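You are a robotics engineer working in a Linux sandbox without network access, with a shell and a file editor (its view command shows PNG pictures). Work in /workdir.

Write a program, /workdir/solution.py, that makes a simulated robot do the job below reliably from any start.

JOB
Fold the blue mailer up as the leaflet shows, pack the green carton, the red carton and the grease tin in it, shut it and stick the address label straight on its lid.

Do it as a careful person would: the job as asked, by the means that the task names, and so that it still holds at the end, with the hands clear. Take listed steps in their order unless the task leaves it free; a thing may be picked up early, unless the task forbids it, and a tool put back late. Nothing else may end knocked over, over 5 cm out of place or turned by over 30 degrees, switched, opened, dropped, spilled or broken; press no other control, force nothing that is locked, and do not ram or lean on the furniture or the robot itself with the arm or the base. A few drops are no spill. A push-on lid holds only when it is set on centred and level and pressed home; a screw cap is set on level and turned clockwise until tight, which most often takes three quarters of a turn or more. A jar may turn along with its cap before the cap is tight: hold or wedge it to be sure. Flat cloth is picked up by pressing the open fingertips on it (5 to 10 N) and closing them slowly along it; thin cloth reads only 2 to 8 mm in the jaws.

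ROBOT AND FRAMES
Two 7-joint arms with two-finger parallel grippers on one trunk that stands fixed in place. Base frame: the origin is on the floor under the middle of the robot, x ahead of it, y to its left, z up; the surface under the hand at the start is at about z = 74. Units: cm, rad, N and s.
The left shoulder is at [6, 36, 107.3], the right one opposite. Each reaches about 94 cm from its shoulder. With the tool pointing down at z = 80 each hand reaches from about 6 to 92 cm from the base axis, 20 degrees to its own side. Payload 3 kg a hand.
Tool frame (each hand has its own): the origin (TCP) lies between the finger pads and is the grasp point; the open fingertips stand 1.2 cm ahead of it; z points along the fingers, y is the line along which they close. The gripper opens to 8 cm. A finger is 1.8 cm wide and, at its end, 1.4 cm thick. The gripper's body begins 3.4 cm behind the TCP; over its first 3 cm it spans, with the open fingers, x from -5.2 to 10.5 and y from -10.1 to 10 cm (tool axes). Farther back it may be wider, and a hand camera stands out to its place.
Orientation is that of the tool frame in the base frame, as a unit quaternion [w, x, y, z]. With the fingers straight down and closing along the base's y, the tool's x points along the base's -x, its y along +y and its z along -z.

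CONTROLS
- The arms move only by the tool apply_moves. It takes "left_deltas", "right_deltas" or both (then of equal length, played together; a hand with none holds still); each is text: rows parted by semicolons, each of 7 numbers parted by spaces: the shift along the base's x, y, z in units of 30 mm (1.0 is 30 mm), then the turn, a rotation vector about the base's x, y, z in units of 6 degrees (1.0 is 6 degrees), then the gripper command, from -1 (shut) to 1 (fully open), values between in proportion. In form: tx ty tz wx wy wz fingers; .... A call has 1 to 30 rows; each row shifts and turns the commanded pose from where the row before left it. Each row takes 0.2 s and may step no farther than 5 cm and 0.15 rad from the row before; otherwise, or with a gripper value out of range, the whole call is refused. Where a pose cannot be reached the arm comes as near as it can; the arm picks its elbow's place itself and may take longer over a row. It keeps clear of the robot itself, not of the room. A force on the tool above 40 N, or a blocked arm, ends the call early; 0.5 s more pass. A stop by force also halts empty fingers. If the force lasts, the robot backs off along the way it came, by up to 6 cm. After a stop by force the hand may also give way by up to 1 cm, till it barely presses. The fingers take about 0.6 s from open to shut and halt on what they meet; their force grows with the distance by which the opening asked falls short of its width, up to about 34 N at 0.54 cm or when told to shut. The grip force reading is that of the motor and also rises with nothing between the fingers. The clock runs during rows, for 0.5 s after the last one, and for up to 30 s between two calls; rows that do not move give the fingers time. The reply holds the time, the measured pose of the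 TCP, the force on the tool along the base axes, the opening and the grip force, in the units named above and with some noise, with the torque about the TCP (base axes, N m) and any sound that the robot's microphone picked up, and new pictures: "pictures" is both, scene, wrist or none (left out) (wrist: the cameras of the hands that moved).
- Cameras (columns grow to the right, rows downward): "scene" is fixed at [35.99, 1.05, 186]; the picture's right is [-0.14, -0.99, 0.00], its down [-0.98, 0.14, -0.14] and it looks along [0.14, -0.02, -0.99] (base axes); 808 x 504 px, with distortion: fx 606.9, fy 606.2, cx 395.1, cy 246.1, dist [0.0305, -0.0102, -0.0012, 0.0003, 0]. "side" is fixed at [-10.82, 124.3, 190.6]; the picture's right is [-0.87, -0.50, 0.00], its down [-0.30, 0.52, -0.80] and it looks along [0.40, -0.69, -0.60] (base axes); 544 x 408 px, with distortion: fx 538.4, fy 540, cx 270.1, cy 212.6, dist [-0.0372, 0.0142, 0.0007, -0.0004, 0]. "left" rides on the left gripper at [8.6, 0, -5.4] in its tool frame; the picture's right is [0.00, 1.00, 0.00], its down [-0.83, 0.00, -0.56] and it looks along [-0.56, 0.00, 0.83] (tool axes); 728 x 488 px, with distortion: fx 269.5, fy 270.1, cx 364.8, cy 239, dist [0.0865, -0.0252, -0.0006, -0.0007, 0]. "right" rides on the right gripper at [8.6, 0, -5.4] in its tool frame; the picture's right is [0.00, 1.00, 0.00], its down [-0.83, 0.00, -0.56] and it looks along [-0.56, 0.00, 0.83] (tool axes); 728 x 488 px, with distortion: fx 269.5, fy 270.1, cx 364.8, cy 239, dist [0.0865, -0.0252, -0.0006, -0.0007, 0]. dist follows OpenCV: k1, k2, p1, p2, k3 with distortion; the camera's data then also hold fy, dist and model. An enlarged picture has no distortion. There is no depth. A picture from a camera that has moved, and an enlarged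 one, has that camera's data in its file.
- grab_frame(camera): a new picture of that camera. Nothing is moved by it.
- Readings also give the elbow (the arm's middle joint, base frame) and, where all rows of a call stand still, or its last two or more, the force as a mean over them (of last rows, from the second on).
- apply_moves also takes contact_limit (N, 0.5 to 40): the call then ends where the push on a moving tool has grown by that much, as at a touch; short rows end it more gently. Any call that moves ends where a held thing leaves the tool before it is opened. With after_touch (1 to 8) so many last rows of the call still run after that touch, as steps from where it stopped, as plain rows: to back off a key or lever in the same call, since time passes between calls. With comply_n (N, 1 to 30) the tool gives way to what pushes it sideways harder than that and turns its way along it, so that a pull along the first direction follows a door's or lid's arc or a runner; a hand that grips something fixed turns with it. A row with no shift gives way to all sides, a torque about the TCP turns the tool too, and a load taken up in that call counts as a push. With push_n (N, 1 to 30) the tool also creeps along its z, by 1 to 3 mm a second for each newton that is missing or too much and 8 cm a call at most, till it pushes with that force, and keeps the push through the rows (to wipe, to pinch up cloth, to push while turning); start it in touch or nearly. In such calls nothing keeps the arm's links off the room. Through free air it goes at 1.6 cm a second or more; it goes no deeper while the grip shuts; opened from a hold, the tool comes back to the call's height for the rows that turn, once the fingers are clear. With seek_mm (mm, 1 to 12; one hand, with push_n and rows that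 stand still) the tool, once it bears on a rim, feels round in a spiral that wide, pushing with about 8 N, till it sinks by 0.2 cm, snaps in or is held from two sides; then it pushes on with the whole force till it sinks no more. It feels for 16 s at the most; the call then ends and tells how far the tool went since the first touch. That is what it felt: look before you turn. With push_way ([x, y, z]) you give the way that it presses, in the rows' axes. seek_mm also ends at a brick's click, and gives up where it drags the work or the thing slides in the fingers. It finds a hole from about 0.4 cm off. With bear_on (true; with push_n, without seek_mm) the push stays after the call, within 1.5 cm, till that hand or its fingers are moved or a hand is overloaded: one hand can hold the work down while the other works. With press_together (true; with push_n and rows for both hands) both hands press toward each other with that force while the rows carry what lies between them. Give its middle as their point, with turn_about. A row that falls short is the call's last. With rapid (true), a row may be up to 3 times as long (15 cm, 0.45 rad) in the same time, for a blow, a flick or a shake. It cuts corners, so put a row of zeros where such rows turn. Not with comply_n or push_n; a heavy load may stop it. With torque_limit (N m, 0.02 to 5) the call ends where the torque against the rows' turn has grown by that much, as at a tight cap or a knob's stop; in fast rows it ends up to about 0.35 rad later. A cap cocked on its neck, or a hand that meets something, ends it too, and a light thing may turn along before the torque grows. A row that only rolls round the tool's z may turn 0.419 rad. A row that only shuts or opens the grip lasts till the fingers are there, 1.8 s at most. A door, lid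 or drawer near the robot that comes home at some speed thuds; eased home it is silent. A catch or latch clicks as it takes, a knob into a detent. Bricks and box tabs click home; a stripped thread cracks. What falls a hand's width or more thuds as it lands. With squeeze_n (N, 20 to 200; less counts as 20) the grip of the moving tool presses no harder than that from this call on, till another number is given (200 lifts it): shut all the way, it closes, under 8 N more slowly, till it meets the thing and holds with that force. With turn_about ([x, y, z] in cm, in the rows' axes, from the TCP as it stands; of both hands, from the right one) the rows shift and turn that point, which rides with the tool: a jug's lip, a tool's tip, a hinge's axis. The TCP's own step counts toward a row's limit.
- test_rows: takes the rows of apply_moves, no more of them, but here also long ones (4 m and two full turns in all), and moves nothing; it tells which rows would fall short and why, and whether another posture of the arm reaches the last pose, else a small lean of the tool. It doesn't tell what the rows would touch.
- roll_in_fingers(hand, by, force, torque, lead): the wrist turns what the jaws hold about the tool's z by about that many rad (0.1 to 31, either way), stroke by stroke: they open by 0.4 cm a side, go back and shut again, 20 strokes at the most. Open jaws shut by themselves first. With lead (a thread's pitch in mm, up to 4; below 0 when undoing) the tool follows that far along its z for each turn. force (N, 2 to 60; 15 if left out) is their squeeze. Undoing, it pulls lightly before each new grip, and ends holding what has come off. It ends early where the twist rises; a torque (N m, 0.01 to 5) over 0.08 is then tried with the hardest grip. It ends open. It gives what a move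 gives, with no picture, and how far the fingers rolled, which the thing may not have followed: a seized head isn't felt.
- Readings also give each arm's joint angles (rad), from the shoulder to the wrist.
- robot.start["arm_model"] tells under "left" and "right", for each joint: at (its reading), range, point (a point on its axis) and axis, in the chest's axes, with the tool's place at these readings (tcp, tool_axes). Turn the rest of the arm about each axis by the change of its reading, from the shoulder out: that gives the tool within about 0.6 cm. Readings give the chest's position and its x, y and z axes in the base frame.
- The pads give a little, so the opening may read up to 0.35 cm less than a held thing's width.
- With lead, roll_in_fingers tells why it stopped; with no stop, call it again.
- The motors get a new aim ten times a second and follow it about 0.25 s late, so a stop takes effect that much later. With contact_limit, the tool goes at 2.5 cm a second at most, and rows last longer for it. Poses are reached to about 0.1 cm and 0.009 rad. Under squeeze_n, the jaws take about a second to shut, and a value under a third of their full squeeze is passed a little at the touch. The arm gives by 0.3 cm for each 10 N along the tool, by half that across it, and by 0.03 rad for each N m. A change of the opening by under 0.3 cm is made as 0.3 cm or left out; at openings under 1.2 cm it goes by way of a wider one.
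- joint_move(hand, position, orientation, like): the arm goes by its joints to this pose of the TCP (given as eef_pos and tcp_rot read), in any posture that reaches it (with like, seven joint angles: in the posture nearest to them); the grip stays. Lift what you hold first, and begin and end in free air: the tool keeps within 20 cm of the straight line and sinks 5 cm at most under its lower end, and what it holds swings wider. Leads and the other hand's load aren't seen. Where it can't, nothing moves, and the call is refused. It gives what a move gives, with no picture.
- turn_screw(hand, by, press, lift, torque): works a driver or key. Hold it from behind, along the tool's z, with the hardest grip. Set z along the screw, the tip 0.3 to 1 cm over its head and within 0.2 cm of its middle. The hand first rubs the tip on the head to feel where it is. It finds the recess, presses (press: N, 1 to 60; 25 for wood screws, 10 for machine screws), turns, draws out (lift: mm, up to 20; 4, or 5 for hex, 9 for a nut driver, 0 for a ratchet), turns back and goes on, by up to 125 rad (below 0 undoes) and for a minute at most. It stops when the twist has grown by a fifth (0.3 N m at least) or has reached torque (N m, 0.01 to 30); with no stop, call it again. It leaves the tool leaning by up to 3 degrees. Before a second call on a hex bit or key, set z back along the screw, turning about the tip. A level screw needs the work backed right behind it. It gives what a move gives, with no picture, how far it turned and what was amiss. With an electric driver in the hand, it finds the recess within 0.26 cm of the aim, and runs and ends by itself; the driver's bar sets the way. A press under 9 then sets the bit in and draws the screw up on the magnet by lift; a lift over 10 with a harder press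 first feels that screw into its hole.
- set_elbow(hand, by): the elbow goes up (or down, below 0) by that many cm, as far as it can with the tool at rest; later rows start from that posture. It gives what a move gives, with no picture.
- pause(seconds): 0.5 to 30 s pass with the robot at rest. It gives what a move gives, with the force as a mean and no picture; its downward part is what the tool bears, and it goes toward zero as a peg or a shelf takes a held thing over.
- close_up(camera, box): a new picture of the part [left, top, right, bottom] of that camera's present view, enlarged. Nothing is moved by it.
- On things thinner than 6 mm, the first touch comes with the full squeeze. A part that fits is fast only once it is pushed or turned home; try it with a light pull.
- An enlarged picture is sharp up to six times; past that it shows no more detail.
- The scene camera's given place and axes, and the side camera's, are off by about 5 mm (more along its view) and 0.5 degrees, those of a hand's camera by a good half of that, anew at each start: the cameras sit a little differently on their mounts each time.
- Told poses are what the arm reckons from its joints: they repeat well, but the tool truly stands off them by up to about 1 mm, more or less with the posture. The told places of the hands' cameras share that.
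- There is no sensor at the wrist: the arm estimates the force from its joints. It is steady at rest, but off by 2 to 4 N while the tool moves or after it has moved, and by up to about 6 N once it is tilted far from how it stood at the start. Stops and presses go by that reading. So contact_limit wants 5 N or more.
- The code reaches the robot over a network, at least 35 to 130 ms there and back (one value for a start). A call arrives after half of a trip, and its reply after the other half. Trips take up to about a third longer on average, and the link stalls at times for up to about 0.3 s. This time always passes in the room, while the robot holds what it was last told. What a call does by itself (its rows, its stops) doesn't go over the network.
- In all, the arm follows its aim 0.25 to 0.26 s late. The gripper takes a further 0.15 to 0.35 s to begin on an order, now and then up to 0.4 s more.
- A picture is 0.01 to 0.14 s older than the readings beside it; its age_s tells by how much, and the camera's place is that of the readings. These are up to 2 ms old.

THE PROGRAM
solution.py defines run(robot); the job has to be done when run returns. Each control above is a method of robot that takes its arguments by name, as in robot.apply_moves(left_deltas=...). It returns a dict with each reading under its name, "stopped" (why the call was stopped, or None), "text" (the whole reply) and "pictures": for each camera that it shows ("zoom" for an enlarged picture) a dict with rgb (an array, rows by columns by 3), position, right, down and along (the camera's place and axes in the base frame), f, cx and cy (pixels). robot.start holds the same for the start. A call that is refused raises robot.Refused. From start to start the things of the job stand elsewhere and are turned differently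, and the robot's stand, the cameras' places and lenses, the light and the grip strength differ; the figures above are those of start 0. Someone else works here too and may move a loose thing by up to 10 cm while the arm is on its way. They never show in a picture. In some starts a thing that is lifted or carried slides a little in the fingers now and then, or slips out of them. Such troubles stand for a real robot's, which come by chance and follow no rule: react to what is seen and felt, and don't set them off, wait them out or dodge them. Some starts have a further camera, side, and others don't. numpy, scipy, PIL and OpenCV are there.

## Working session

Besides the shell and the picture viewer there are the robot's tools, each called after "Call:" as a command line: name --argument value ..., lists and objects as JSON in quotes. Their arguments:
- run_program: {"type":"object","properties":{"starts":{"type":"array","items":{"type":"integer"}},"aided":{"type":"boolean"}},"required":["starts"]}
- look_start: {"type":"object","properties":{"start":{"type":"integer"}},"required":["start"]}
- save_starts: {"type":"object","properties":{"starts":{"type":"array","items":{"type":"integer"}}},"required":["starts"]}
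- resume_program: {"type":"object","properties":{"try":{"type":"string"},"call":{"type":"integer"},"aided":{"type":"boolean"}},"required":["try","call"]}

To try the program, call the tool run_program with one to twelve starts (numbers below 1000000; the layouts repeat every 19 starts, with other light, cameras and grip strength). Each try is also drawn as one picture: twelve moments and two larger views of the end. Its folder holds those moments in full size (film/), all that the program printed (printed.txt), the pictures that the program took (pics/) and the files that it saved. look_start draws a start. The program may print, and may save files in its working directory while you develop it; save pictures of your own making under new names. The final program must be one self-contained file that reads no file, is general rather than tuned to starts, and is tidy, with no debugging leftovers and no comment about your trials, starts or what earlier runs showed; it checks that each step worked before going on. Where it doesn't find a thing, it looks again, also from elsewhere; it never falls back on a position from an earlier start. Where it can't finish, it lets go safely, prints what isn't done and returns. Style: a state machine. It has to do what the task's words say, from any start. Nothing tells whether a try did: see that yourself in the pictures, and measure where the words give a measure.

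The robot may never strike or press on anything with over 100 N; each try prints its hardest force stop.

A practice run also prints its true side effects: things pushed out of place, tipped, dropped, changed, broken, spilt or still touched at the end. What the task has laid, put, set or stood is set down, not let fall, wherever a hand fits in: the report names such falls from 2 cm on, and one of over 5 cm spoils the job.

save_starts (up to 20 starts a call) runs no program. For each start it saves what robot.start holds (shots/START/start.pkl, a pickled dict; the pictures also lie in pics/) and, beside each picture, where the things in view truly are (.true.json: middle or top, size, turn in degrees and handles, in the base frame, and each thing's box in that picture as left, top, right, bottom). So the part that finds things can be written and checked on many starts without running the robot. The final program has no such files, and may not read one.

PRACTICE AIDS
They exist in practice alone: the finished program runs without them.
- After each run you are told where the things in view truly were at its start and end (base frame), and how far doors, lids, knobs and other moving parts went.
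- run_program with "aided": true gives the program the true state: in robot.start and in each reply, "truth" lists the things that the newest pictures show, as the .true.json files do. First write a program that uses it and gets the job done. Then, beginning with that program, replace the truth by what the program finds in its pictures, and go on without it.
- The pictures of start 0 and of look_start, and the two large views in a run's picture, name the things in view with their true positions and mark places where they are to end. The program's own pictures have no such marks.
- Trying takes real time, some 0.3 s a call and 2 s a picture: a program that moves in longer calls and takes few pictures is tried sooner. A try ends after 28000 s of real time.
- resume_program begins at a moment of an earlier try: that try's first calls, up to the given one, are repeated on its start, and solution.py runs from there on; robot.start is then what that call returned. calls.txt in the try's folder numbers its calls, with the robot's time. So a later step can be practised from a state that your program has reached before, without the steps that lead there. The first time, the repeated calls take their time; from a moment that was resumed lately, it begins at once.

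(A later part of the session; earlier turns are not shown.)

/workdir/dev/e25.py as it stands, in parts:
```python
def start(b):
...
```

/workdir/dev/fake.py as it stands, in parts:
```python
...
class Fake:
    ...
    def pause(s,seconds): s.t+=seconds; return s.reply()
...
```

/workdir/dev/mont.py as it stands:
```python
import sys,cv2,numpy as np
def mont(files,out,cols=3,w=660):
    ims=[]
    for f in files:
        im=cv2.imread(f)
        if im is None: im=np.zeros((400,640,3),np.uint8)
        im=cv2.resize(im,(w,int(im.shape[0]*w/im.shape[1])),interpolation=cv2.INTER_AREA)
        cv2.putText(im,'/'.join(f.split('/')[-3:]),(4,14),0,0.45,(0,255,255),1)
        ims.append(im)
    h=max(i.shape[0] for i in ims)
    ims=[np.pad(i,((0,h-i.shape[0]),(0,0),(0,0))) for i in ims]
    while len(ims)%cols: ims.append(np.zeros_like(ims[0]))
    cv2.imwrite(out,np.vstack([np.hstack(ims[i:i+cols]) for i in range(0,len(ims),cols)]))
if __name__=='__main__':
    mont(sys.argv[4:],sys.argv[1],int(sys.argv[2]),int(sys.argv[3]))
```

Call:
run_program --starts '[169,170,171,172,173,174,175]'

```text
start 169: the program ran to its end; ended at 716 s after 394 calls; force stops 0; side effects: none; picture: runs/176_start169/film.png
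truly, at the start (base frame, cm): blue mailer middle [46.3, 6.4, 74.1], turned -72.0 degrees; green carton middle [61.0, 40.8, 75.6], turned -96.0 degrees; blue mailer inside top [46.6, 6.5, 74.3], turned -72.0 degrees; red carton middle [53.3, 41.6, 75.6], turned -96.0 degrees; grease tin middle [45.7, 42.4, 75.6], turned -96.0 degrees; address label middle [50.1, -26.1, 81.5], turned -121.0 degrees; blue mailer right lid wing middle [66.8, 1.1, 74.1], turned to 0.0 degrees (shut 90.0, open 0.0); blue mailer right back ear middle [58.4, -2.4, 74.1], turned to 0.0 degrees (shut 90.0, open 0.0); blue mailer left inner wall middle [40.0, 26.2, 74.1], turned to 0.0 degrees (shut 90.0, open 0.0); blue mailer lid middle [63.5, 11.8, 74.1], turned to -0.0 degrees (shut 90.0, open 0.0); blue mailer back wall middle [54.9, 9.1, 74.1], turned to -0.0 degrees (shut 90.0, open 0.0); blue mailer left wall top middle [41.1, 22.7, 74.1], turned to 0.0 degrees (shut 90.0, open 0.0); order board middle [53.1, 41.6, 74.4], turned -96.0 degrees; blue mailer right outer wall middle [50.3, -6.3, 74.1], turned to -0.0 degrees (shut 90.0, open 0.0); blue mailer tuck flap middle [71.6, 14.4, 74.1], turned to -0.0 degrees (shut 90.0, open 0.0); blue mailer right wall top middle [51.4, -9.9, 74.1], turned to 0.0 degrees (shut 90.0, open 0.0)
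truly, at the end (base frame, cm): blue mailer middle [57.4, 0.0, 74.1], turned -89.0 degrees; green carton middle [58.2, -2.9, 75.1], turned 1.0 degrees; blue mailer inside top [57.8, 0.0, 74.3], turned -89.0 degrees; red carton middle [58.0, 3.0, 75.1], turned 2.0 degrees; grease tin middle [57.0, 0.0, 76.7], turned 85.0 degrees; address label middle [57.7, -1.9, 81.0], turned -89.0 degrees; label feeder middle [53.7, -28.3, 77.7], turned -120.0 degrees; order board middle [53.1, 41.6, 74.4], turned -96.0 degrees; teal swim shirt middle [73.7, -52.9, 77.2], its own corners (two of the hem, then the upper outer ends) [[81.6, -52.5, 74.1], [74.4, -53.3, 74.1], [68.8, -43.1, 74.1], [79.2, -60.6, 74.1]], the middle of its top edge [65.3, -50.7, 74.5], 21% lying open; blue mailer right wall top middle [57.7, -9.5, 81.1], turned to 83.2 degrees (shut 90.0, open 0.0); blue mailer left wall top middle [57.2, 9.5, 81.1], turned to 81.8 degrees (shut 90.0, open 0.0); orange towel middle [69.8, 61.0, 75.9], its own corners [[66.8, 56.2, 74.3], [61.2, 64.6, 74.3], [64.7, 65.9, 78.0], [82.1, 52.5, 74.3]], 36% lying open; blue mailer right outer wall middle [57.7, -9.8, 77.6], turned to 89.6 degrees (shut 90.0, open 0.0); blue mailer left outer wall middle [57.2, 9.9, 77.6], turned to 89.7 degrees (shut 90.0, open 0.0); blue mailer right lid wing middle [57.8, -8.6, 78.3], turned to 91.0 degrees (shut 90.0, open 0.0); blue mailer right inner wall middle [57.7, -9.1, 77.7], turned to 96.2 degrees (shut 90.0, open 0.0)
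truly, parts that move: blue mailer right lid wing turns from 90 (shut) to 0 (open) degrees: 0 at the start, 0 to 156.2 on the way, 91 at the end; blue mailer right back ear turns from 90 (shut) to 0 (open) degrees: 0 at the start, -1.2 to 143.1 on the way, 89.5 at the end; blue mailer left inner wall turns from 90 (shut) to 0 (open) degrees: 0 at the start, 0 to 109.1 on the way, 97.5 at the end; blue mailer lid turns from 90 (shut) to 0 (open) degrees: -0 at the start, -2.5 to 91.5 on the way, 91.5 at the end; blue mailer back wall turns from 90 (shut) to 0 (open) degrees: -0 at the start, -0 to 91.1 on the way, 90.9 at the end; blue mailer left wall top turns from 90 (shut) to 0 (open) degrees: 0 at the start, -0.6 to 97.2 on the way, 81.8 at the end; blue mailer right outer wall turns from 90 (shut) to 0 (open) degrees: -0 at the start, -0 to 90.4 on the way, 89.6 at the end; blue mailer tuck flap turns from 90 (shut) to 0 (open) degrees: -0 at the start, -0 to 117.3 on the way, 88.1 at the end

start 170: the program ran to its end; ended at 742 s after 407 calls; force stops 0; side effects: none; picture: runs/176_start170/film.png
truly, at the start (base frame, cm): blue mailer middle [51.8, -6.1, 74.1], turned -64.0 degrees; green carton middle [65.1, 27.5, 75.6], turned -91.0 degrees; blue mailer inside top [52.2, -6.0, 74.3], turned -64.0 degrees; red carton middle [57.3, 27.6, 75.6], turned -91.0 degrees; grease tin middle [49.7, 27.7, 75.6], turned -91.0 degrees; address label middle [58.6, -43.2, 81.5], turned -100.0 degrees; blue mailer right wall top middle [59.2, -21.6, 74.1], turned to 0.0 degrees (shut 90.0, open 0.0); blue mailer right inner wall middle [60.8, -24.9, 74.1], turned to 0.0 degrees (shut 90.0, open 0.0); blue mailer right outer wall middle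 [57.5, -18.1, 74.1], turned to -0.0 degrees (shut 90.0, open 0.0); order board middle [57.1, 27.6, 74.4], turned -91.0 degrees; blue mailer right front ear middle [48.9, -20.8, 74.1], turned to -0.0 degrees (shut 90.0, open 0.0); blue mailer right back ear middle [65.1, -13.1, 74.1], turned to 0.0 degrees (shut 90.0, open 0.0); label feeder middle [62.8, -44.0, 77.7], turned -100.0 degrees; blue mailer left inner wall middle [42.8, 12.6, 74.1], turned to 0.0 degrees (shut 90.0, open 0.0); blue mailer front wall middle [43.6, -10.1, 74.1], turned to 0.0 degrees (shut 90.0, open 0.0); blue mailer left lid wing middle [63.2, 11.8, 74.1], turned to 0.0 degrees (shut 90.0, open 0.0)
truly, at the end (base frame, cm): blue mailer middle [57.0, -0.8, 74.1], turned -91.0 degrees; green carton middle [57.6, -3.9, 75.1], turned -1.0 degrees; blue mailer inside top [57.4, -0.8, 74.3], turned -91.0 degrees; red carton middle [57.9, 2.1, 75.1], turned 0.0 degrees; grease tin middle [56.7, -1.0, 76.7], turned 89.0 degrees; address label middle [57.2, -2.9, 81.0], turned -91.0 degrees; label feeder middle [62.9, -44.0, 77.7], turned -100.0 degrees; order board middle [57.1, 27.6, 74.4], turned -91.0 degrees; orange towel middle [74.7, 46.0, 75.9], its own corners [[71.8, 41.2, 74.3], [66.1, 49.6, 74.3], [69.7, 50.9, 78.0], [87.1, 37.6, 74.3]], 36% lying open; blue mailer right wall top middle [56.9, -10.4, 81.1], turned to 82.3 degrees (shut 90.0, open 0.0); blue mailer left wall top middle [57.1, 8.7, 81.1], turned to 82.2 degrees (shut 90.0, open 0.0); blue mailer right outer wall middle [56.9, -10.7, 77.6], turned to 89.6 degrees (shut 90.0, open 0.0); blue mailer right inner wall middle [56.9, -10.0, 77.7], turned to 97.1 degrees (shut 90.0, open 0.0); blue mailer right back ear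 middle [60.0, -10.4, 77.4], turned to 89.5 degrees (shut 90.0, open 0.0); blue mailer right lid wing middle [57.1, -9.4, 78.3], turned to 92.8 degrees (shut 90.0, open 0.0); blue mailer right front ear middle [53.8, -10.3, 77.5], turned to 89.5 degrees (shut 90.0, open 0.0)
truly, parts that move: blue mailer right wall top turns from 90 (shut) to 0 (open) degrees: 0 at the start, 0 to 98 on the way, 82.3 at the end; blue mailer right inner wall turns from 90 (shut) to 0 (open) degrees: 0 at the start, 0 to 108.8 on the way, 97.1 at the end; blue mailer right outer wall turns from 90 (shut) to 0 (open) degrees: -0 at the start, -0 to 90.4 on the way, 89.6 at the end; blue mailer right front ear turns from 90 (shut) to 0 (open) degrees: -0 at the start, -25 to 132.4 on the way, 89.5 at the end; blue mailer right back ear turns from 90 (shut) to 0 (open) degrees: 0 at the start, -1.2 to 145.2 on the way, 89.5 at the end; blue mailer left inner wall turns from 90 (shut) to 0 (open) degrees: 0 at the start, 0 to 109.2 on the way, 97.2 at the end; blue mailer front wall turns from 90 (shut) to 0 (open) degrees: 0 at the start, 0 to 145.5 on the way, 89.4 at the end; blue mailer left lid wing turns from 90 (shut) to 0 (open) degrees: 0 at the start, 0 to 160.2 on the way, 94.7 at the end

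start 171: the program ran to its end; ended at 755 s after 408 calls; force stops 0; side effects: none; picture: runs/176_start171/film.png
truly, at the start (base frame, cm): blue mailer middle [46.0, 2.7, 74.1], turned -73.0 degrees; green carton middle [63.1, 35.1, 75.6], turned -100.0 degrees; blue mailer inside top [46.3, 2.9, 74.3], turned -73.0 degrees; red carton middle [55.4, 36.4, 75.6], turned -100.0 degrees; grease tin middle [47.9, 37.7, 75.6], turned -100.0 degrees; address label middle [48.1, -36.6, 81.5], turned -85.0 degrees; order board middle [55.2, 36.4, 74.4], turned -100.0 degrees; blue mailer left lid wing middle [59.8, 18.9, 74.1], turned to 0.0 degrees (shut 90.0, open 0.0); blue mailer front wall middle [37.3, 0.0, 74.1], turned to 0.0 degrees (shut 90.0, open 0.0); blue mailer right front ear middle [41.0, -11.4, 74.1], turned to -0.0 degrees (shut 90.0, open 0.0); orange towel middle [64.8, 56.0, 75.9], its own corners [[61.8, 51.2, 74.3], [56.2, 59.6, 74.3], [59.7, 60.9, 78.0], [77.1, 47.5, 74.3]], 36% lying open; blue mailer left back ear middle [50.9, 16.9, 74.1], turned to 0.0 degrees (shut 90.0, open 0.0); blue mailer right outer wall middle [49.9, -10.0, 74.1], turned to -0.0 degrees (shut 90.0, open 0.0); blue mailer left inner wall middle [39.8, 22.6, 74.1], turned to 0.0 degrees (shut 90.0, open 0.0); blue mailer right wall top middle [51.0, -13.6, 74.1], turned to 0.0 degrees (shut 90.0, open 0.0); blue mailer left wall top middle [40.9, 19.0, 74.1], turned to 0.0 degrees (shut 90.0, open 0.0)
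truly, at the end (base frame, cm): blue mailer middle [57.2, 0.2, 74.1], turned -89.0 degrees; green carton middle [58.0, -2.8, 75.1], turned 1.0 degrees; blue mailer inside top [57.6, 0.2, 74.3], turned -89.0 degrees; red carton middle [57.8, 3.1, 75.1], turned 0.0 degrees; grease tin middle [56.9, 0.0, 76.7], turned 81.0 degrees; address label middle [57.4, -1.9, 81.0], turned -88.0 degrees; label feeder middle [52.4, -36.2, 77.7], turned -85.0 degrees; order board middle [55.2, 36.4, 74.4], turned -100.0 degrees; orange towel middle [64.8, 56.0, 75.9], its own corners [[61.8, 51.2, 74.3], [56.2, 59.6, 74.3], [59.7, 60.9, 78.0], [77.1, 47.5, 74.3]], 36% lying open; teal swim shirt middle [68.7, -57.9, 77.2], its own corners (two of the hem, then the upper outer ends) [[76.6, -57.5, 74.1], [69.4, -58.3, 74.1], [63.8, -48.1, 74.1], [74.2, -65.6, 74.1]], the middle of its top edge [60.3, -55.7, 74.5], 21% lying open; blue mailer left wall top middle [57.0, 9.7, 81.1], turned to 89.5 degrees (shut 90.0, open 0.0); blue mailer right wall top middle [57.3, -9.4, 81.0], turned to 92.2 degrees (shut 90.0, open 0.0); blue mailer left outer wall middle [57.0, 10.0, 77.6], turned to 89.6 degrees (shut 90.0, open 0.0); blue mailer right outer wall middle [57.3, -9.7, 77.6], turned to 89.6 degrees (shut 90.0, open 0.0); blue mailer left back ear middle [60.1, 9.7, 77.4], turned to 89.5 degrees (shut 90.0, open 0.0); blue mailer left lid wing middle [57.2, 8.7, 78.3], turned to 94.2 degrees (shut 90.0, open 0.0)
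truly, parts that move: blue mailer left lid wing turns from 90 (shut) to 0 (open) degrees: 0 at the start, 0 to 159.6 on the way, 94.2 at the end; blue mailer front wall turns from 90 (shut) to 0 (open) degrees: 0 at the start, 0 to 147.1 on the way, 89.4 at the end; blue mailer right front ear turns from 90 (shut) to 0 (open) degrees: -0 at the start, -27.9 to 134.3 on the way, 89.5 at the end; blue mailer left back ear turns from 90 (shut) to 0 (open) degrees: 0 at the start, -3 to 139.4 on the way, 89.5 at the end; blue mailer right outer wall turns from 90 (shut) to 0 (open) degrees: -0 at the start, -0.1 to 90.4 on the way, 89.6 at the end; blue mailer left inner wall turns from 90 (shut) to 0 (open) degrees: 0 at the start, 0 to 109.6 on the way, 89.7 at the end; blue mailer right wall top turns from 90 (shut) to 0 (open) degrees: 0 at the start, 0 to 98.2 on the way, 92.2 at the end; blue mailer left wall top turns from 90 (shut) to 0 (open) degrees: 0 at the start, -0.6 to 97.9 on the way, 89.5 at the end

start 172: the program ran to its end; ended at 640 s after 362 calls; force stops 1, the hardest at 42 N; side effects: none; picture: runs/176_start172/film.png
truly, at the start (base frame, cm): blue mailer middle [43.3, -1.0, 74.1], turned -92.0 degrees; green carton middle [49.1, 29.9, 75.6], turned -87.0 degrees; blue mailer inside top [43.7, -1.1, 74.3], turned -92.0 degrees; red carton middle [41.3, 29.5, 75.6], turned -87.0 degrees; grease tin middle [33.7, 29.2, 75.6], turned -87.0 degrees; address label middle [39.4, -39.9, 81.5], turned -73.0 degrees; blue mailer right lid wing middle [60.9, -13.1, 74.1], turned to 0.0 degrees (shut 90.0, open 0.0); mailer leaflet middle [88.8, -7.0, 87.3], turned -79.0 degrees; blue mailer tuck flap middle [69.9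, -2.2, 74.1], turned to -0.0 degrees (shut 90.0, open 0.0); blue mailer lid middle [61.3, -1.8, 74.1], turned to -0.0 degrees (shut 90.0, open 0.0); blue mailer right back ear middle [51.8, -13.4, 74.1], turned to 0.0 degrees (shut 90.0, open 0.0); order board middle [41.1, 29.5, 74.4], turned -87.0 degrees; blue mailer back wall middle [52.4, -1.4, 74.1], turned to -0.0 degrees (shut 90.0, open 0.0); orange towel middle [59.8, 51.0, 75.9], its own corners [[56.8, 46.2, 74.3], [51.2, 54.6, 74.3], [54.7, 55.9, 78.0], [72.1, 42.5, 74.3]], 36% lying open; blue mailer left inner wall middle [44.2, 19.7, 74.1], turned to 0.0 degrees (shut 90.0, open 0.0); blue mailer left lid wing middle [61.8, 9.4, 74.1], turned to 0.0 degrees (shut 90.0, open 0.0)
truly, at the end (base frame, cm): blue mailer middle [79.7, -34.3, 74.1], turned -21.0 degrees; green carton middle [49.1, 29.9, 75.6], turned -87.0 degrees; blue mailer inside top [79.8, -33.9, 74.3], turned -21.0 degrees; red carton middle [41.3, 29.5, 75.6], turned -87.0 degrees; grease tin middle [33.7, 29.2, 75.6], turned -87.0 degrees; address label middle [39.4, -39.9, 81.5], turned -73.0 degrees; blue mailer tuck flap middle [81.7, -29.2, 95.1], turned to 1.0 degrees (shut 90.0, open 0.0); blue mailer left lid wing middle [71.3, -24.9, 86.5], turned to -0.4 degrees (shut 90.0, open 0.0); blue mailer left wall top middle [70.8, -30.8, 81.1], turned to 81.4 degrees (shut 90.0, open 0.0); blue mailer left front ear middle [69.7, -33.6, 77.4], turned to 89.5 degrees (shut 90.0, open 0.0); blue mailer lid middle [81.8, -29.0, 86.5], turned to 0.9 degrees (shut 90.0, open 0.0); label feeder middle [43.5, -38.6, 77.7], turned -73.0 degrees; blue mailer left outer wall middle [70.5, -30.7, 77.6], turned to 89.7 degrees (shut 90.0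, open 0.0); blue mailer left inner wall middle [71.2, -30.9, 77.8], turned to 97.9 degrees (shut 90.0, open 0.0); orange towel middle [59.8, 51.0, 75.9], its own corners [[56.8, 46.2, 74.3], [51.2, 54.6, 74.3], [54.7, 55.9, 78.0], [72.1, 42.5, 74.3]], 36% lying open; blue mailer left back ear middle [72.0, -27.9, 77.5], turned to 89.5 degrees (shut 90.0, open 0.0)
truly, parts that move: blue mailer right lid wing turns from 90 (shut) to 0 (open) degrees: 0 at the start, -1.6 to 4.3 on the way, -1.6 at the end; blue mailer tuck flap turns from 90 (shut) to 0 (open) degrees: -0 at the start, -0 to 3.6 on the way, 1 at the end; blue mailer lid turns from 90 (shut) to 0 (open) degrees: -0 at the start, -0.3 to 12.9 on the way, 0.9 at the end; blue mailer right back ear turns from 90 (shut) to 0 (open) degrees: 0 at the start, -1.2 to 144.9 on the way, 80.2 at the end; blue mailer back wall turns from 90 (shut) to 0 (open) degrees: -0 at the start, -0 to 90.5 on the way, 89.7 at the end; blue mailer left inner wall turns from 90 (shut) to 0 (open) degrees: 0 at the start, 0 to 107.8 on the way, 97.9 at the end; blue mailer left lid wing turns from 90 (shut) to 0 (open) degrees: 0 at the start, -0.4 to 0 on the way, -0.4 at the end; blue mailer right inner wall turns from 90 (shut) to 0 (open) degrees: 0 at the start, 0 to 1.1 on the way, 0.9 at the end
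side_wall: stopped in row 3 (right hand): the force on the tool passed its limit at 42 N (the readings are from after the stop); the commanded pose is now the measured one
recover: the mailer is not seen clearly
recover: the mailer is not seen clearly
recover: the mailer is not seen clearly
recover: the mailer is not seen clearly
recover: the mailer is not seen clearly
recover: the mailer is not seen clearly
recover: the mailer is not seen clearly
recover: the mailer is not seen clearly
recover: the mailer is not seen clearly
recover: the mailer is not seen clearly
recover: the mailer is not seen clearly
recover: the mailer is not seen clearly
recover: the mailer is not seen clearly
recover: the mailer is not seen clearly
recover: the mailer is not seen clearly
Not done: fold the mailer, pack the green carton, pack the red carton, pack the grease tin, shut the lid, stick the label

start 173: the program ran to its end; ended at 735 s after 383 calls; force stops 0; side effects: none; picture: runs/176_start173/film.png
truly, at the start (base frame, cm): blue mailer middle [50.7, -6.4, 74.1], turned -97.0 degrees; green carton middle [51.4, 27.6, 75.6], turned 86.0 degrees; blue mailer inside top [51.1, -6.5, 74.3], turned -97.0 degrees; red carton middle [59.2, 26.9, 75.6], turned 86.0 degrees; grease tin middle [66.8, 26.3, 75.6], turned 86.0 degrees; address label middle [62.2, -43.7, 81.5], turned -81.0 degrees; blue mailer right back ear middle [58.3, -19.4, 74.1], turned to 0.0 degrees (shut 90.0, open 0.0); blue mailer right lid wing middle [67.4, -19.7, 74.1], turned to 0.0 degrees (shut 90.0, open 0.0); blue mailer back wall middle [59.8, -7.5, 74.1], turned to -0.0 degrees (shut 90.0, open 0.0); blue mailer right outer wall middle [49.2, -19.6, 74.1], turned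 to -0.0 degrees (shut 90.0, open 0.0); blue mailer lid middle [68.7, -8.5, 74.1], turned to -0.0 degrees (shut 90.0, open 0.0); blue mailer right wall top middle [48.8, -23.4, 74.1], turned to 0.0 degrees (shut 90.0, open 0.0); blue mailer right inner wall middle [48.3, -27.1, 74.1], turned to 0.0 degrees (shut 90.0, open 0.0); blue mailer left inner wall middle [53.1, 14.2, 74.1], turned to 0.0 degrees (shut 90.0, open 0.0); order board middle [59.4, 26.9, 74.4], turned 86.0 degrees; blue mailer left wall top middle [52.7, 10.5, 74.1], turned to 0.0 degrees (shut 90.0, open 0.0)
truly, at the end (base frame, cm): blue mailer middle [57.2, -2.3, 74.1], turned -90.0 degrees; green carton middle [58.1, -5.2, 75.1], turned 179.0 degrees; blue mailer inside top [57.6, -2.3, 74.3], turned -90.0 degrees; red carton middle [58.1, 0.7, 75.1], turned -180.0 degrees; grease tin middle [57.2, -2.3, 76.7], turned -95.0 degrees; address label middle [57.4, -4.2, 81.0], turned -90.0 degrees; label feeder middle [66.4, -43.0, 77.7], turned -81.0 degrees; order board middle [59.4, 26.9, 74.4], turned 86.0 degrees; orange towel middle [74.8, 46.0, 75.9], its own corners [[71.8, 41.2, 74.3], [66.2, 49.6, 74.3], [69.7, 50.9, 78.0], [87.1, 37.5, 74.3]], 36% lying open; blue mailer right wall top middle [57.2, -11.8, 81.1], turned to 82.6 degrees (shut 90.0, open 0.0); blue mailer right outer wall middle [57.2, -12.1, 77.6], turned to 89.6 degrees (shut 90.0, open 0.0); blue mailer right lid wing middle [57.4, -10.9, 78.3], turned to 91.1 degrees (shut 90.0, open 0.0); blue mailer right inner wall middle [57.2, -11.4, 77.7], turned to 96.8 degrees (shut 90.0, open 0.0); blue mailer right back ear middle [60.3, -11.8, 77.4], turned to 89.5 degrees (shut 90.0, open 0.0); blue mailer right front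 ear middle [54.0, -11.8, 77.5], turned to 89.5 degrees (shut 90.0, open 0.0); blue mailer left wall top middle [57.2, 7.2, 81.1], turned to 83.9 degrees (shut 90.0, open 0.0)
truly, parts that move: blue mailer right back ear turns from 90 (shut) to 0 (open) degrees: 0 at the start, -1.2 to 145.6 on the way, 89.5 at the end; blue mailer right lid wing turns from 90 (shut) to 0 (open) degrees: 0 at the start, 0 to 158.6 on the way, 91.1 at the end; blue mailer back wall turns from 90 (shut) to 0 (open) degrees: -0 at the start, -0 to 91.1 on the way, 91 at the end; blue mailer right outer wall turns from 90 (shut) to 0 (open) degrees: -0 at the start, -0 to 90.3 on the way, 89.6 at the end; blue mailer lid turns from 90 (shut) to 0 (open) degrees: -0 at the start, -1.9 to 91.5 on the way, 91.5 at the end; blue mailer right wall top turns from 90 (shut) to 0 (open) degrees: 0 at the start, 0 to 98.3 on the way, 82.6 at the end; blue mailer right inner wall turns from 90 (shut) to 0 (open) degrees: 0 at the start, 0 to 108 on the way, 96.8 at the end; blue mailer left inner wall turns from 90 (shut) to 0 (open) degrees: 0 at the start, 0 to 102.6 on the way, 95.5 at the end

start 174: the program ran to its end; ended at 784 s after 444 calls; force stops 0; side effects: none; picture: runs/176_start174/film.png
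truly, at the start (base frame, cm): blue mailer middle [35.5, 7.5, 74.1], turned -100.0 degrees; green carton middle [50.4, 41.0, 75.6], turned -81.0 degrees; blue mailer inside top [35.9, 7.5, 74.3], turned -100.0 degrees; red carton middle [42.7, 39.8, 75.6], turned -81.0 degrees; grease tin middle [35.2, 38.7, 75.6], turned -81.0 degrees; address label middle [45.2, -31.0, 81.5], turned -99.0 degrees; blue mailer tuck flap middle [61.8, 2.8, 74.1], turned to -0.0 degrees (shut 90.0, open 0.0); order board middle [42.5, 39.8, 74.4], turned -81.0 degrees; blue mailer lid middle [53.3, 4.4, 74.1], turned to -0.0 degrees (shut 90.0, open 0.0); blue mailer left inner wall middle [39.2, 28.0, 74.1], turned to 0.0 degrees (shut 90.0, open 0.0); blue mailer left wall top middle [38.6, 24.4, 74.1], turned to 0.0 degrees (shut 90.0, open 0.0); blue mailer left lid wing middle [55.3, 15.4, 74.1], turned to 0.0 degrees (shut 90.0, open 0.0); blue mailer right lid wing middle [51.3, -6.7, 74.1], turned to 0.0 degrees (shut 90.0, open 0.0); blue mailer left outer wall middle [37.9, 20.6, 74.1], turned to -0.0 degrees (shut 90.0, open 0.0); blue mailer back wall middle [44.5, 5.9, 74.1], turned to -0.0 degrees (shut 90.0, open 0.0); blue mailer left front ear middle [28.8, 20.9, 74.1], turned to -0.0 degrees (shut 90.0, open 0.0)
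truly, at the end (base frame, cm): blue mailer middle [56.6, 0.3, 74.1], turned -91.0 degrees; green carton middle [57.4, -2.5, 75.1], turned -1.0 degrees; blue mailer inside top [57.0, 0.3, 74.3], turned -91.0 degrees; red carton middle [57.5, 3.4, 75.1], turned -1.0 degrees; grease tin middle [56.6, 0.6, 76.7], turned 98.0 degrees; address label middle [56.7, -1.6, 81.0], turned -90.0 degrees; label feeder middle [49.5, -31.6, 77.7], turned -99.0 degrees; teal swim shirt middle [63.7, -52.9, 77.2], its own corners (two of the hem, then the upper outer ends) [[71.6, -52.5, 74.1], [64.4, -53.3, 74.1], [58.8, -43.1, 74.1], [69.2, -60.6, 74.1]], the middle of its top edge [55.3, -50.7, 74.5], 21% lying open; order board middle [42.5, 39.8, 74.4], turned -81.0 degrees; blue mailer left wall top middle [56.8, 9.8, 81.1], turned to 81.9 degrees (shut 90.0, open 0.0); orange towel middle [59.8, 61.0, 75.9], its own corners [[56.8, 56.2, 74.3], [51.2, 64.6, 74.3], [54.7, 65.9, 78.0], [72.1, 52.5, 74.3]], 36% lying open; blue mailer right wall top middle [56.5, -9.2, 81.1], turned to 81.9 degrees (shut 90.0, open 0.0); blue mailer left outer wall middle [56.8, 10.2, 77.6], turned to 89.7 degrees (shut 90.0, open 0.0); blue mailer left inner wall middle [56.8, 9.5, 77.8], turned to 97.4 degrees (shut 90.0, open 0.0); blue mailer left lid wing middle [56.9, 8.9, 78.3], turned to 92.7 degrees (shut 90.0, open 0.0); blue mailer left back ear middle [59.9, 9.8, 77.4], turned to 89.5 degrees (shut 90.0, open 0.0)
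truly, parts that move: blue mailer tuck flap turns from 90 (shut) to 0 (open) degrees: -0 at the start, -0 to 117.4 on the way, 88.1 at the end; blue mailer lid turns from 90 (shut) to 0 (open) degrees: -0 at the start, -2.4 to 91.5 on the way, 91.5 at the end; blue mailer left inner wall turns from 90 (shut) to 0 (open) degrees: 0 at the start, 0 to 109.7 on the way, 97.4 at the end; blue mailer left wall top turns from 90 (shut) to 0 (open) degrees: 0 at the start, -0.6 to 98.2 on the way, 81.9 at the end; blue mailer left lid wing turns from 90 (shut) to 0 (open) degrees: 0 at the start, 0 to 158.6 on the way, 92.7 at the end; blue mailer right lid wing turns from 90 (shut) to 0 (open) degrees: 0 at the start, 0 to 159.9 on the way, 92 at the end; blue mailer left outer wall turns from 90 (shut) to 0 (open) degrees: -0 at the start, -0.2 to 90.4 on the way, 89.7 at the end; blue mailer back wall turns from 90 (shut) to 0 (open) degrees: -0 at the start, -0 to 91.1 on the way, 90.9 at the end
take_up: the red carton is not in the left hand

start 175: the program ran to its end; ended at 734 s after 404 calls; force stops 1, the hardest at 40 N; side effects: none; picture: runs/176_start175/film.png
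truly, at the start (base frame, cm): blue mailer middle [41.6, -3.1, 74.1], turned -74.0 degrees; green carton middle [48.9, 30.4, 75.6], turned 96.0 degrees; blue mailer inside top [42.0, -3.0, 74.3], turned -74.0 degrees; red carton middle [56.7, 31.2, 75.6], turned 96.0 degrees; grease tin middle [64.2, 32.0, 75.6], turned 96.0 degrees; address label middle [45.9, -39.8, 81.5], turned -90.0 degrees; blue mailer right lid wing middle [62.1, -8.8, 74.1], turned to 0.0 degrees (shut 90.0, open 0.0); blue mailer right back ear middle [53.6, -12.1, 74.1], turned to 0.0 degrees (shut 90.0, open 0.0); order board middle [56.9, 31.3, 74.4], turned 96.0 degrees; blue mailer lid middle [59.0, 2.0, 74.1], turned to -0.0 degrees (shut 90.0, open 0.0); blue mailer tuck flap middle [67.2, 4.4, 74.1], turned to -0.0 degrees (shut 90.0, open 0.0); orange towel middle [64.8, 51.0, 75.9], its own corners [[61.8, 46.2, 74.3], [56.2, 54.6, 74.3], [59.7, 55.9, 78.0], [77.1, 42.5, 74.3]], 36% lying open; blue mailer back wall middle [50.4, -0.5, 74.1], turned to -0.0 degrees (shut 90.0, open 0.0); blue mailer right wall top middle [46.5, -19.5, 74.1], turned to 0.0 degrees (shut 90.0, open 0.0); blue mailer right outer wall middle [45.4, -15.8, 74.1], turned to -0.0 degrees (shut 90.0, open 0.0); blue mailer right inner wall middle [47.5, -23.1, 74.1], turned to 0.0 degrees (shut 90.0, open 0.0)
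truly, at the end (base frame, cm): blue mailer middle [56.4, -0.3, 74.1], turned -89.0 degrees; green carton middle [57.1, -3.4, 75.1], turned -180.0 degrees; blue mailer inside top [56.8, -0.3, 74.3], turned -89.0 degrees; red carton middle [57.0, 2.6, 75.1], turned -179.0 degrees; grease tin middle [56.2, -0.4, 76.7], turned -83.0 degrees; address label middle [56.6, -2.4, 81.0], turned -89.0 degrees; label feeder middle [50.1, -39.8, 77.7], turned -90.0 degrees; order board middle [56.9, 31.3, 74.4], turned 96.0 degrees; orange towel middle [64.8, 51.0, 75.9], its own corners [[61.8, 46.2, 74.3], [56.2, 54.6, 74.3], [59.7, 55.9, 78.0], [77.1, 42.5, 74.3]], 36% lying open; blue mailer right wall top middle [56.6, -9.9, 81.0], turned to 91.8 degrees (shut 90.0, open 0.0); blue mailer left wall top middle [56.2, 9.2, 81.1], turned to 90.3 degrees (shut 90.0, open 0.0); teal swim shirt middle [68.7, -62.9, 77.2], its own corners (two of the hem, then the upper outer ends) [[76.6, -62.5, 74.1], [69.4, -63.3, 74.1], [63.8, -53.1, 74.1], [74.2, -70.6, 74.1]], the middle of its top edge [60.3, -60.7, 74.5], 21% lying open; blue mailer right outer wall middle [56.6, -10.2, 77.6], turned to 89.6 degrees (shut 90.0, open 0.0); blue mailer right lid wing middle [56.7, -8.9, 78.3], turned to 92.7 degrees (shut 90.0, open 0.0); blue mailer right back ear middle [59.6, -9.8, 77.4], turned to 89.5 degrees (shut 90.0, open 0.0); blue mailer left outer wall middle [56.2, 9.5, 77.6], turned to 89.6 degrees (shut 90.0, open 0.0)
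truly, parts that move: blue mailer right lid wing turns from 90 (shut) to 0 (open) degrees: 0 at the start, 0 to 159.5 on the way, 92.7 at the end; blue mailer right back ear turns from 90 (shut) to 0 (open) degrees: 0 at the start, -1.2 to 145.4 on the way, 89.5 at the end; blue mailer lid turns from 90 (shut) to 0 (open) degrees: -0 at the start, -2.3 to 91.5 on the way, 91.5 at the end; blue mailer tuck flap turns from 90 (shut) to 0 (open) degrees: -0 at the start, -0 to 116.4 on the way, 88.2 at the end; blue mailer back wall turns from 90 (shut) to 0 (open) degrees: -0 at the start, -0 to 91.1 on the way, 91 at the end; blue mailer right wall top turns from 90 (shut) to 0 (open) degrees: 0 at the start, 0 to 94.1 on the way, 91.8 at the end; blue mailer right outer wall turns from 90 (shut) to 0 (open) degrees: -0 at the start, -0 to 90.3 on the way, 89.6 at the end; blue mailer right inner wall turns from 90 (shut) to 0 (open) degrees: 0 at the start, 0 to 102.9 on the way, 87.6 at the end
```

```bash
cd /workdir; R=runs/176_start172; ls $R $R/film; grep -n -i "stop\|force" $R/calls.txt | head; sed -n 125,185p $R/calls.txt | cut -c1-90 | paste - - - ; ls $R/pics/*.png | sed -n 60,100p | xargs -n1 basename | paste -sd' '; grep -n -i "stop\|force" runs/176_start175/calls.txt | head
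```

```text
runs/176_start172:
calls.txt
film
film.png
pics
printed.txt
solution.py

runs/176_start172/film:
00_0s.png
01_24s.png
02_79s.png
03_111s.png
04_153s.png
05_207s.png
06_294s.png
07_370s.png
08_423s.png
09_493s.png
10_594s.png
11_640s.png
125 297.4 s joint_move	126 297.4 s close_up	127 297.5 s grab_frame
128 297.6 s grab_frame	129 302.1 s apply_moves	130 302.1 s close_up
131 302.2 s grab_frame	132 302.2 s grab_frame	133 307.0 s apply_moves
134 308.4 s apply_moves	135 310.8 s apply_moves	136 313.4 s apply_moves
137 314.1 s apply_moves	138 314.2 s close_up	139 314.2 s grab_frame
140 314.3 s grab_frame	141 318.8 s apply_moves	142 324.7 s apply_moves
143 330.3 s pause	144 332.8 s apply_moves	145 338.2 s apply_moves
146 343.8 s pause	147 346.6 s apply_moves	148 346.6 s close_up
149 346.7 s grab_frame	150 346.8 s grab_frame	151 349.9 s apply_moves
152 352.5 s apply_moves	153 355.5 s apply_moves	154 360.9 s apply_moves
155 362.0 s apply_moves	156 364.6 s apply_moves	157 366.6 s apply_moves
158 368.1 s apply_moves	159 369.5 s apply_moves	160 370.7 s apply_moves
161 371.8 s apply_moves	162 373.1 s apply_moves	163 375.3 s apply_moves
164 376.4 s apply_moves	165 378.8 s apply_moves	166 381.8 s apply_moves
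167 385.0 s joint_move	168 385.7 s apply_moves	169 385.8 s close_up
170 385.9 s grab_frame	171 385.9 s grab_frame	172 390.1 s apply_moves
173 390.1 s grab_frame	174 390.2 s grab_frame	175 390.3 s grab_frame
176 393.4 s apply_moves	177 393.5 s grab_frame	178 393.6 s grab_frame
179 396.5 s apply_moves	180 402.1 s apply_moves	181 402.9 s apply_moves
182 402.9 s close_up	183 403.0 s grab_frame	184 403.1 s grab_frame
185 407.3 s apply_moves		
206_left.png 207_right.png 209_left.png 210_right.png 214_zoom.png 215_left.png 216_right.png 218_scene.png 219_left.png 220_right.png 222_left.png 223_right.png 227_zoom.png 228_left.png 229_right.png 231_scene.png 232_left.png 233_right.png 235_left.png 236_right.png 240_zoom.png 241_left.png 242_right.png 244_scene.png 245_left.png 246_right.png 248_left.png 249_right.png 253_zoom.png 254_left.png 255_right.png 257_scene.png 258_left.png 259_right.png 261_left.png 262_right.png 266_zoom.png 267_left.png 268_right.png 270_scene.png 271_left.png
```

View /workdir/runs/176_start172/film.png

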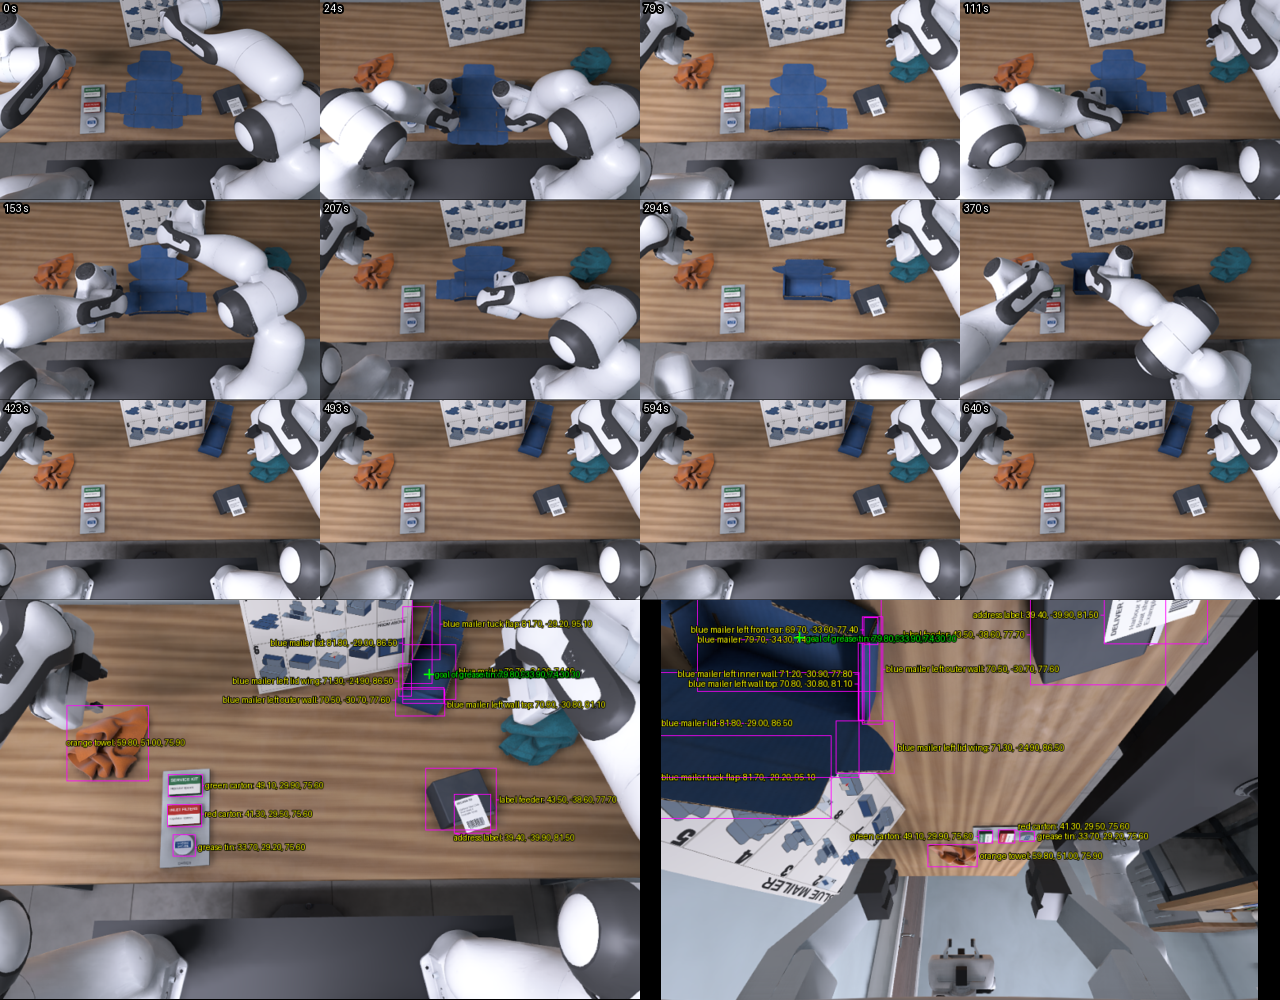

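```bash
cd /workdir; R=runs/176_start172; ls $R/pics/*.png | xargs -n1 basename | awk -F_ '$1>=130 && $1<=205' | paste -sd' '; grep -n "def under_side" -A12 dev/f/50_moves.py; grep -n "def side_rolled" -B1 -A14 dev/f/50_moves.py; grep -n "def way_out" -A22 dev/f/50_moves.py; cat dev/f/40_bench.py
```

```text
153_zoom.png 154_left.png 155_right.png 157_zoom.png 158_left.png 159_right.png 166_zoom.png 167_left.png 168_right.png 177_zoom.png 178_left.png 179_right.png 200_zoom.png 201_left.png 202_right.png 205_scene.png
78:def under_side(u, rows=2):
79-    return tips_at((u, -1, 4.35), tool(-90, 0, 28), 0, rows, corner=(0, FINGER, TIP))
80-
81-
82-def on_inner_wall(outer, roll_in, roll, lever, jaws=0.0, rows=2):
83-    folds = {'right outer': outer, 'right top': roll_in / 2, 'right inner': roll_in / 2}
84-    return touching('right inner', folds, tool(-90, 0, roll), jaws, 0, lever, rows)
85-
86-
87-def astride_side(u, z, roll, jaws, width=None, rows=3):
88-    """The jaws astride the side wall, with the outer finger's pad at (u, z)."""
89-    width = jaws if width is None else width
90-    setback = 2.2 if roll < 0 else 0.0
93-
94:def side_rolled(outer, roll_in):
95-    """A finger behind the inner wall raises the side and rolls it over as far as leaves the back ear free."""
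96-    up = [on_inner_wall(angle, roll_in, np.interp(angle, (32, 42, 65, 90), (28, 25, 25, 15)), 4.7)
97-          for angle in np.linspace(outer, 90, 6)]
98-    over = [on_inner_wall(90, angle, 15, 4.7, 7) for angle in np.linspace(min(roll_in + 6, 58), 58, 4)]
99-    return up + [over[0].using(7, 6)] + over[1:]
100-
101-
102-def side_embraced(outer):
103-    """The jaws come down over a side that is rolled in but leans outward, and bring it upright along its arc."""
104-    def at_ridge(angle, gap=0.0):
105-        u, _, z = on_panel('right outer', {'right outer': angle}, 16.85, 0)
106-        return astride_side(u + gap, z - 0.9, np.interp(angle, (45, 85), (32, 15)), 5.6 + gap)
107-
108-    start = at_ridge(outer, 1.5)
176:def way_out(pose, frame):
177-    """From a pose in the base frame: there, back along the fingers till above the walls, then aside and up."""
178-    here = frame.take(pose)
179-    clear = here.shifted(*(-np.clip(10.5 - here.p[2], 3, 8) * here.R[:, 2]), rows=3)
180-    aside = clear.shifted(np.clip(24 - clear.p[0], 0, 14), 3 * np.sign(clear.p[1] - 4), 10)
181-    return [frame.place(waypoint) for waypoint in (here, clear, aside)]
182-
183-
184-def frame_held(pose, grip, frame):
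185-    """Where a thing that had that frame has gone with the hand, from the grip to the pose (base frame)."""
186-    turn = rotvec(pose.R @ grip.R.T)[2]
187-    return Frame(*(pose.p + rot_z(turn) @ (frame.origin - grip.p))[:2], frame.yaw + turn)
188-
189-
# ---------------------------------------------------------------- where to work

Block = namedtuple('Block', 'frame half_u half_v')          # something that stands on the table

# For each step: the room that it needs before and behind the mailer's middle, the most x that the
# arms are good for, the wanted y, and the boxes (u0, u1, v0, v1) that the mailer and the hands
# sweep at the height of the order board and at that of the label feeder.
Stage = namedtuple('Stage', 'before behind most y low high')
FLAT_BLANK = [(-24.2, 24.2, -6, 6), (-15, 17, -6, 30)]
OPEN_BOX = [(-10, 10, -6, 6), (-14.7, 14.7, 5, 6)]
HAND_ROOM = 11.0
STAGES = {
    'back wall': Stage(5.5, 32, 50.5, 3, FLAT_BLANK, FLAT_BLANK),
    'left wall': Stage(12, 24, 60, 3, [(-26, 0, -6, 21), (-29, 0, -3, 1)], [(0, 24.2, -6, 6)]),
    'right wall': Stage(12, 22, 60, 10, [(-10, 0, -6, 6)], [(0, 34, -11, 17), (0, 25, 0, 24), (0, 40, -3, 2)]),
    'packing': Stage(12, 20, 57, 0, [(-20, 0, -6, 6)], [(0, 16, -20, 10)]),
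}


def box_points(u0, u1, v0, v1):
    u, v = np.meshgrid(np.linspace(u0, u1, 16), np.linspace(v0, v1, 8))
    return np.stack([u.ravel(), v.ravel(), np.zeros(u.size)], -1)


def clearance(points, block):
    """How far the nearest of the points (last but one axis) keeps from the block; negative inside."""
    beyond = np.abs(block.frame.from_base(points)[..., :2]) - (block.half_u, block.half_v)
    return (np.linalg.norm(np.maximum(beyond, 0), axis=-1) + np.minimum(beyond.max(-1), 0)).min(-1)


def squeeze(places, yaw, boxes, block, room):
    """For each place of the mailer, a cost that grows as the boxes come nearer to the block than that room."""
    points = np.vstack([box_points(*box) for box in boxes]) @ rot_z(yaw).T
    return np.maximum(room - clearance(places[:, None] + points, block), 0) ** 2


def label_frame(label):
    return Frame(*label.top[:2], wrap(label.yaw, -180, 180))


class Bench:
    """The free table: the x of its front edge and of the leaflet's foot, and what stands at its sides."""

    def __init__(self, edge, rear, board, label):
        self.edge, self.rear, self.label = edge, rear, label
        self.board = Block(board, 6, 12.5)
        self.feeder = Block(Frame(*label_frame(label).to_base((0, 4.3, 0))[:2], label.yaw), 6, 5.9)

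    def height_at(self, point):
        return TABLE + BOARD_TOP * (clearance(point[None], self.board) < 0)

    def place_for(self, step, side):
        """The square place for that step that keeps best clear of the board and the feeder."""
        stage = STAGES[step]
        least = self.edge + stage.before
        most = max(min(self.rear - stage.behind, stage.most + 2), least)
        wanted = vec(min(most, stage.most), stage.y)
        places = grid(max(least, wanted[0] - 7), most + 0.1, -14, 26, 0, 0.5).reshape(-1, 3)
        stretch = np.maximum(places[:, 0] + 0.44 * (places[:, 1] - stage.y) - stage.most, 0)
        cost = (self.crowding(places, -90, stage.low, stage.high) + 0.2 * stretch ** 2
                + 0.03 * (places[:, 0] - wanted[0]) ** 2 + 0.004 * (places[:, 1] - wanted[1]) ** 2)
        return Frame(*places[cost.argmin(), :2], -90, side)

    def room_for(self, point):
        """The place for packing, or the nearest one to it that leaves the left hand room at the point."""
        home, spot = self.place_for('packing', 1), Block(Frame(*point[:2], 0), 0, 0)
        if not squeeze(home.origin[None], -90, OPEN_BOX, spot, HAND_ROOM):
            return home
        places = grid(home.x - 2, max(home.x, 62), -15, 20, 0, 0.5).reshape(-1, 3)
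        cost = (self.crowding(places, -90, OPEN_BOX[:1], OPEN_BOX[:1])
                + 0.3 * squeeze(places, -90, OPEN_BOX, spot, HAND_ROOM + 2)
                + 0.01 * ((places[:, :2] - (home.x, home.y)) ** 2).sum(1))
        x, y, _ = places[cost.argmin()]
        return Frame(x, y, -90, -1 if point[1] > y else 1)      # the hand farther from the point carries it

    def push_for(self, frame, need):
        """The shift in u and v that brings the flat blank so much nearer to the edge, clear of the rest."""
        slants = np.linspace(-0.6, 0.6, 13)
        shifts = np.stack([slants, -np.ones(13), np.zeros(13)], -1)
        shifts *= need / -(shifts @ frame.R[0])[:, None]
        cost = self.crowding(frame.to_base(shifts), frame.yaw, FLAT_BLANK, FLAT_BLANK) + 2 * slants ** 2
        return shifts[cost.argmin(), :2]

    def crowding(self, places, yaw, low, high):
        return squeeze(places, yaw, low, self.board, 2.5) + squeeze(places, yaw, high, self.feeder, 2.5)
```

```bash
cd /workdir; R=runs/176_start172; python3 dev/mont.py v/m1.png 3 520 $R/pics/157_zoom.png $R/pics/166_zoom.png $R/pics/177_zoom.png $R/pics/179_right.png $R/pics/178_left.png $R/film/07_370s.png
```

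```text
(no output)
```

View /workdir/v/m1.png

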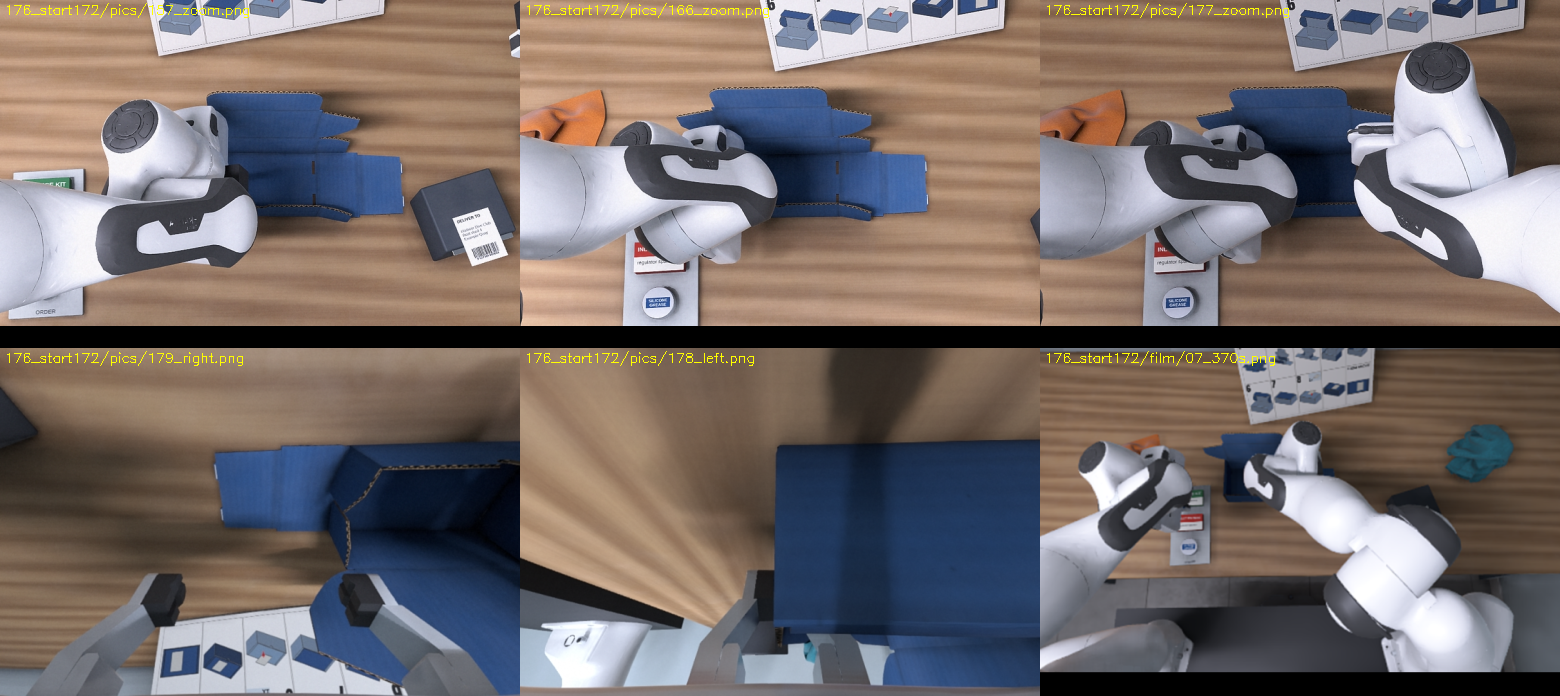

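```bash
cd /workdir; cat > solution.py <<'E'
def run(robot):
    r = robot.pause(seconds=0.5)
    for k in r:
        if k not in ('text', 'pictures') and 'joint' not in k and 'chest' not in k: print(k, r[k])
    for c in ('scene', 'left', 'right', 'side'):
        try: robot.grab_frame(camera=c)
        except Exception as e: print(c, e)
    print(robot.start['text'][:1500])
E
```

```text
(no output)
```

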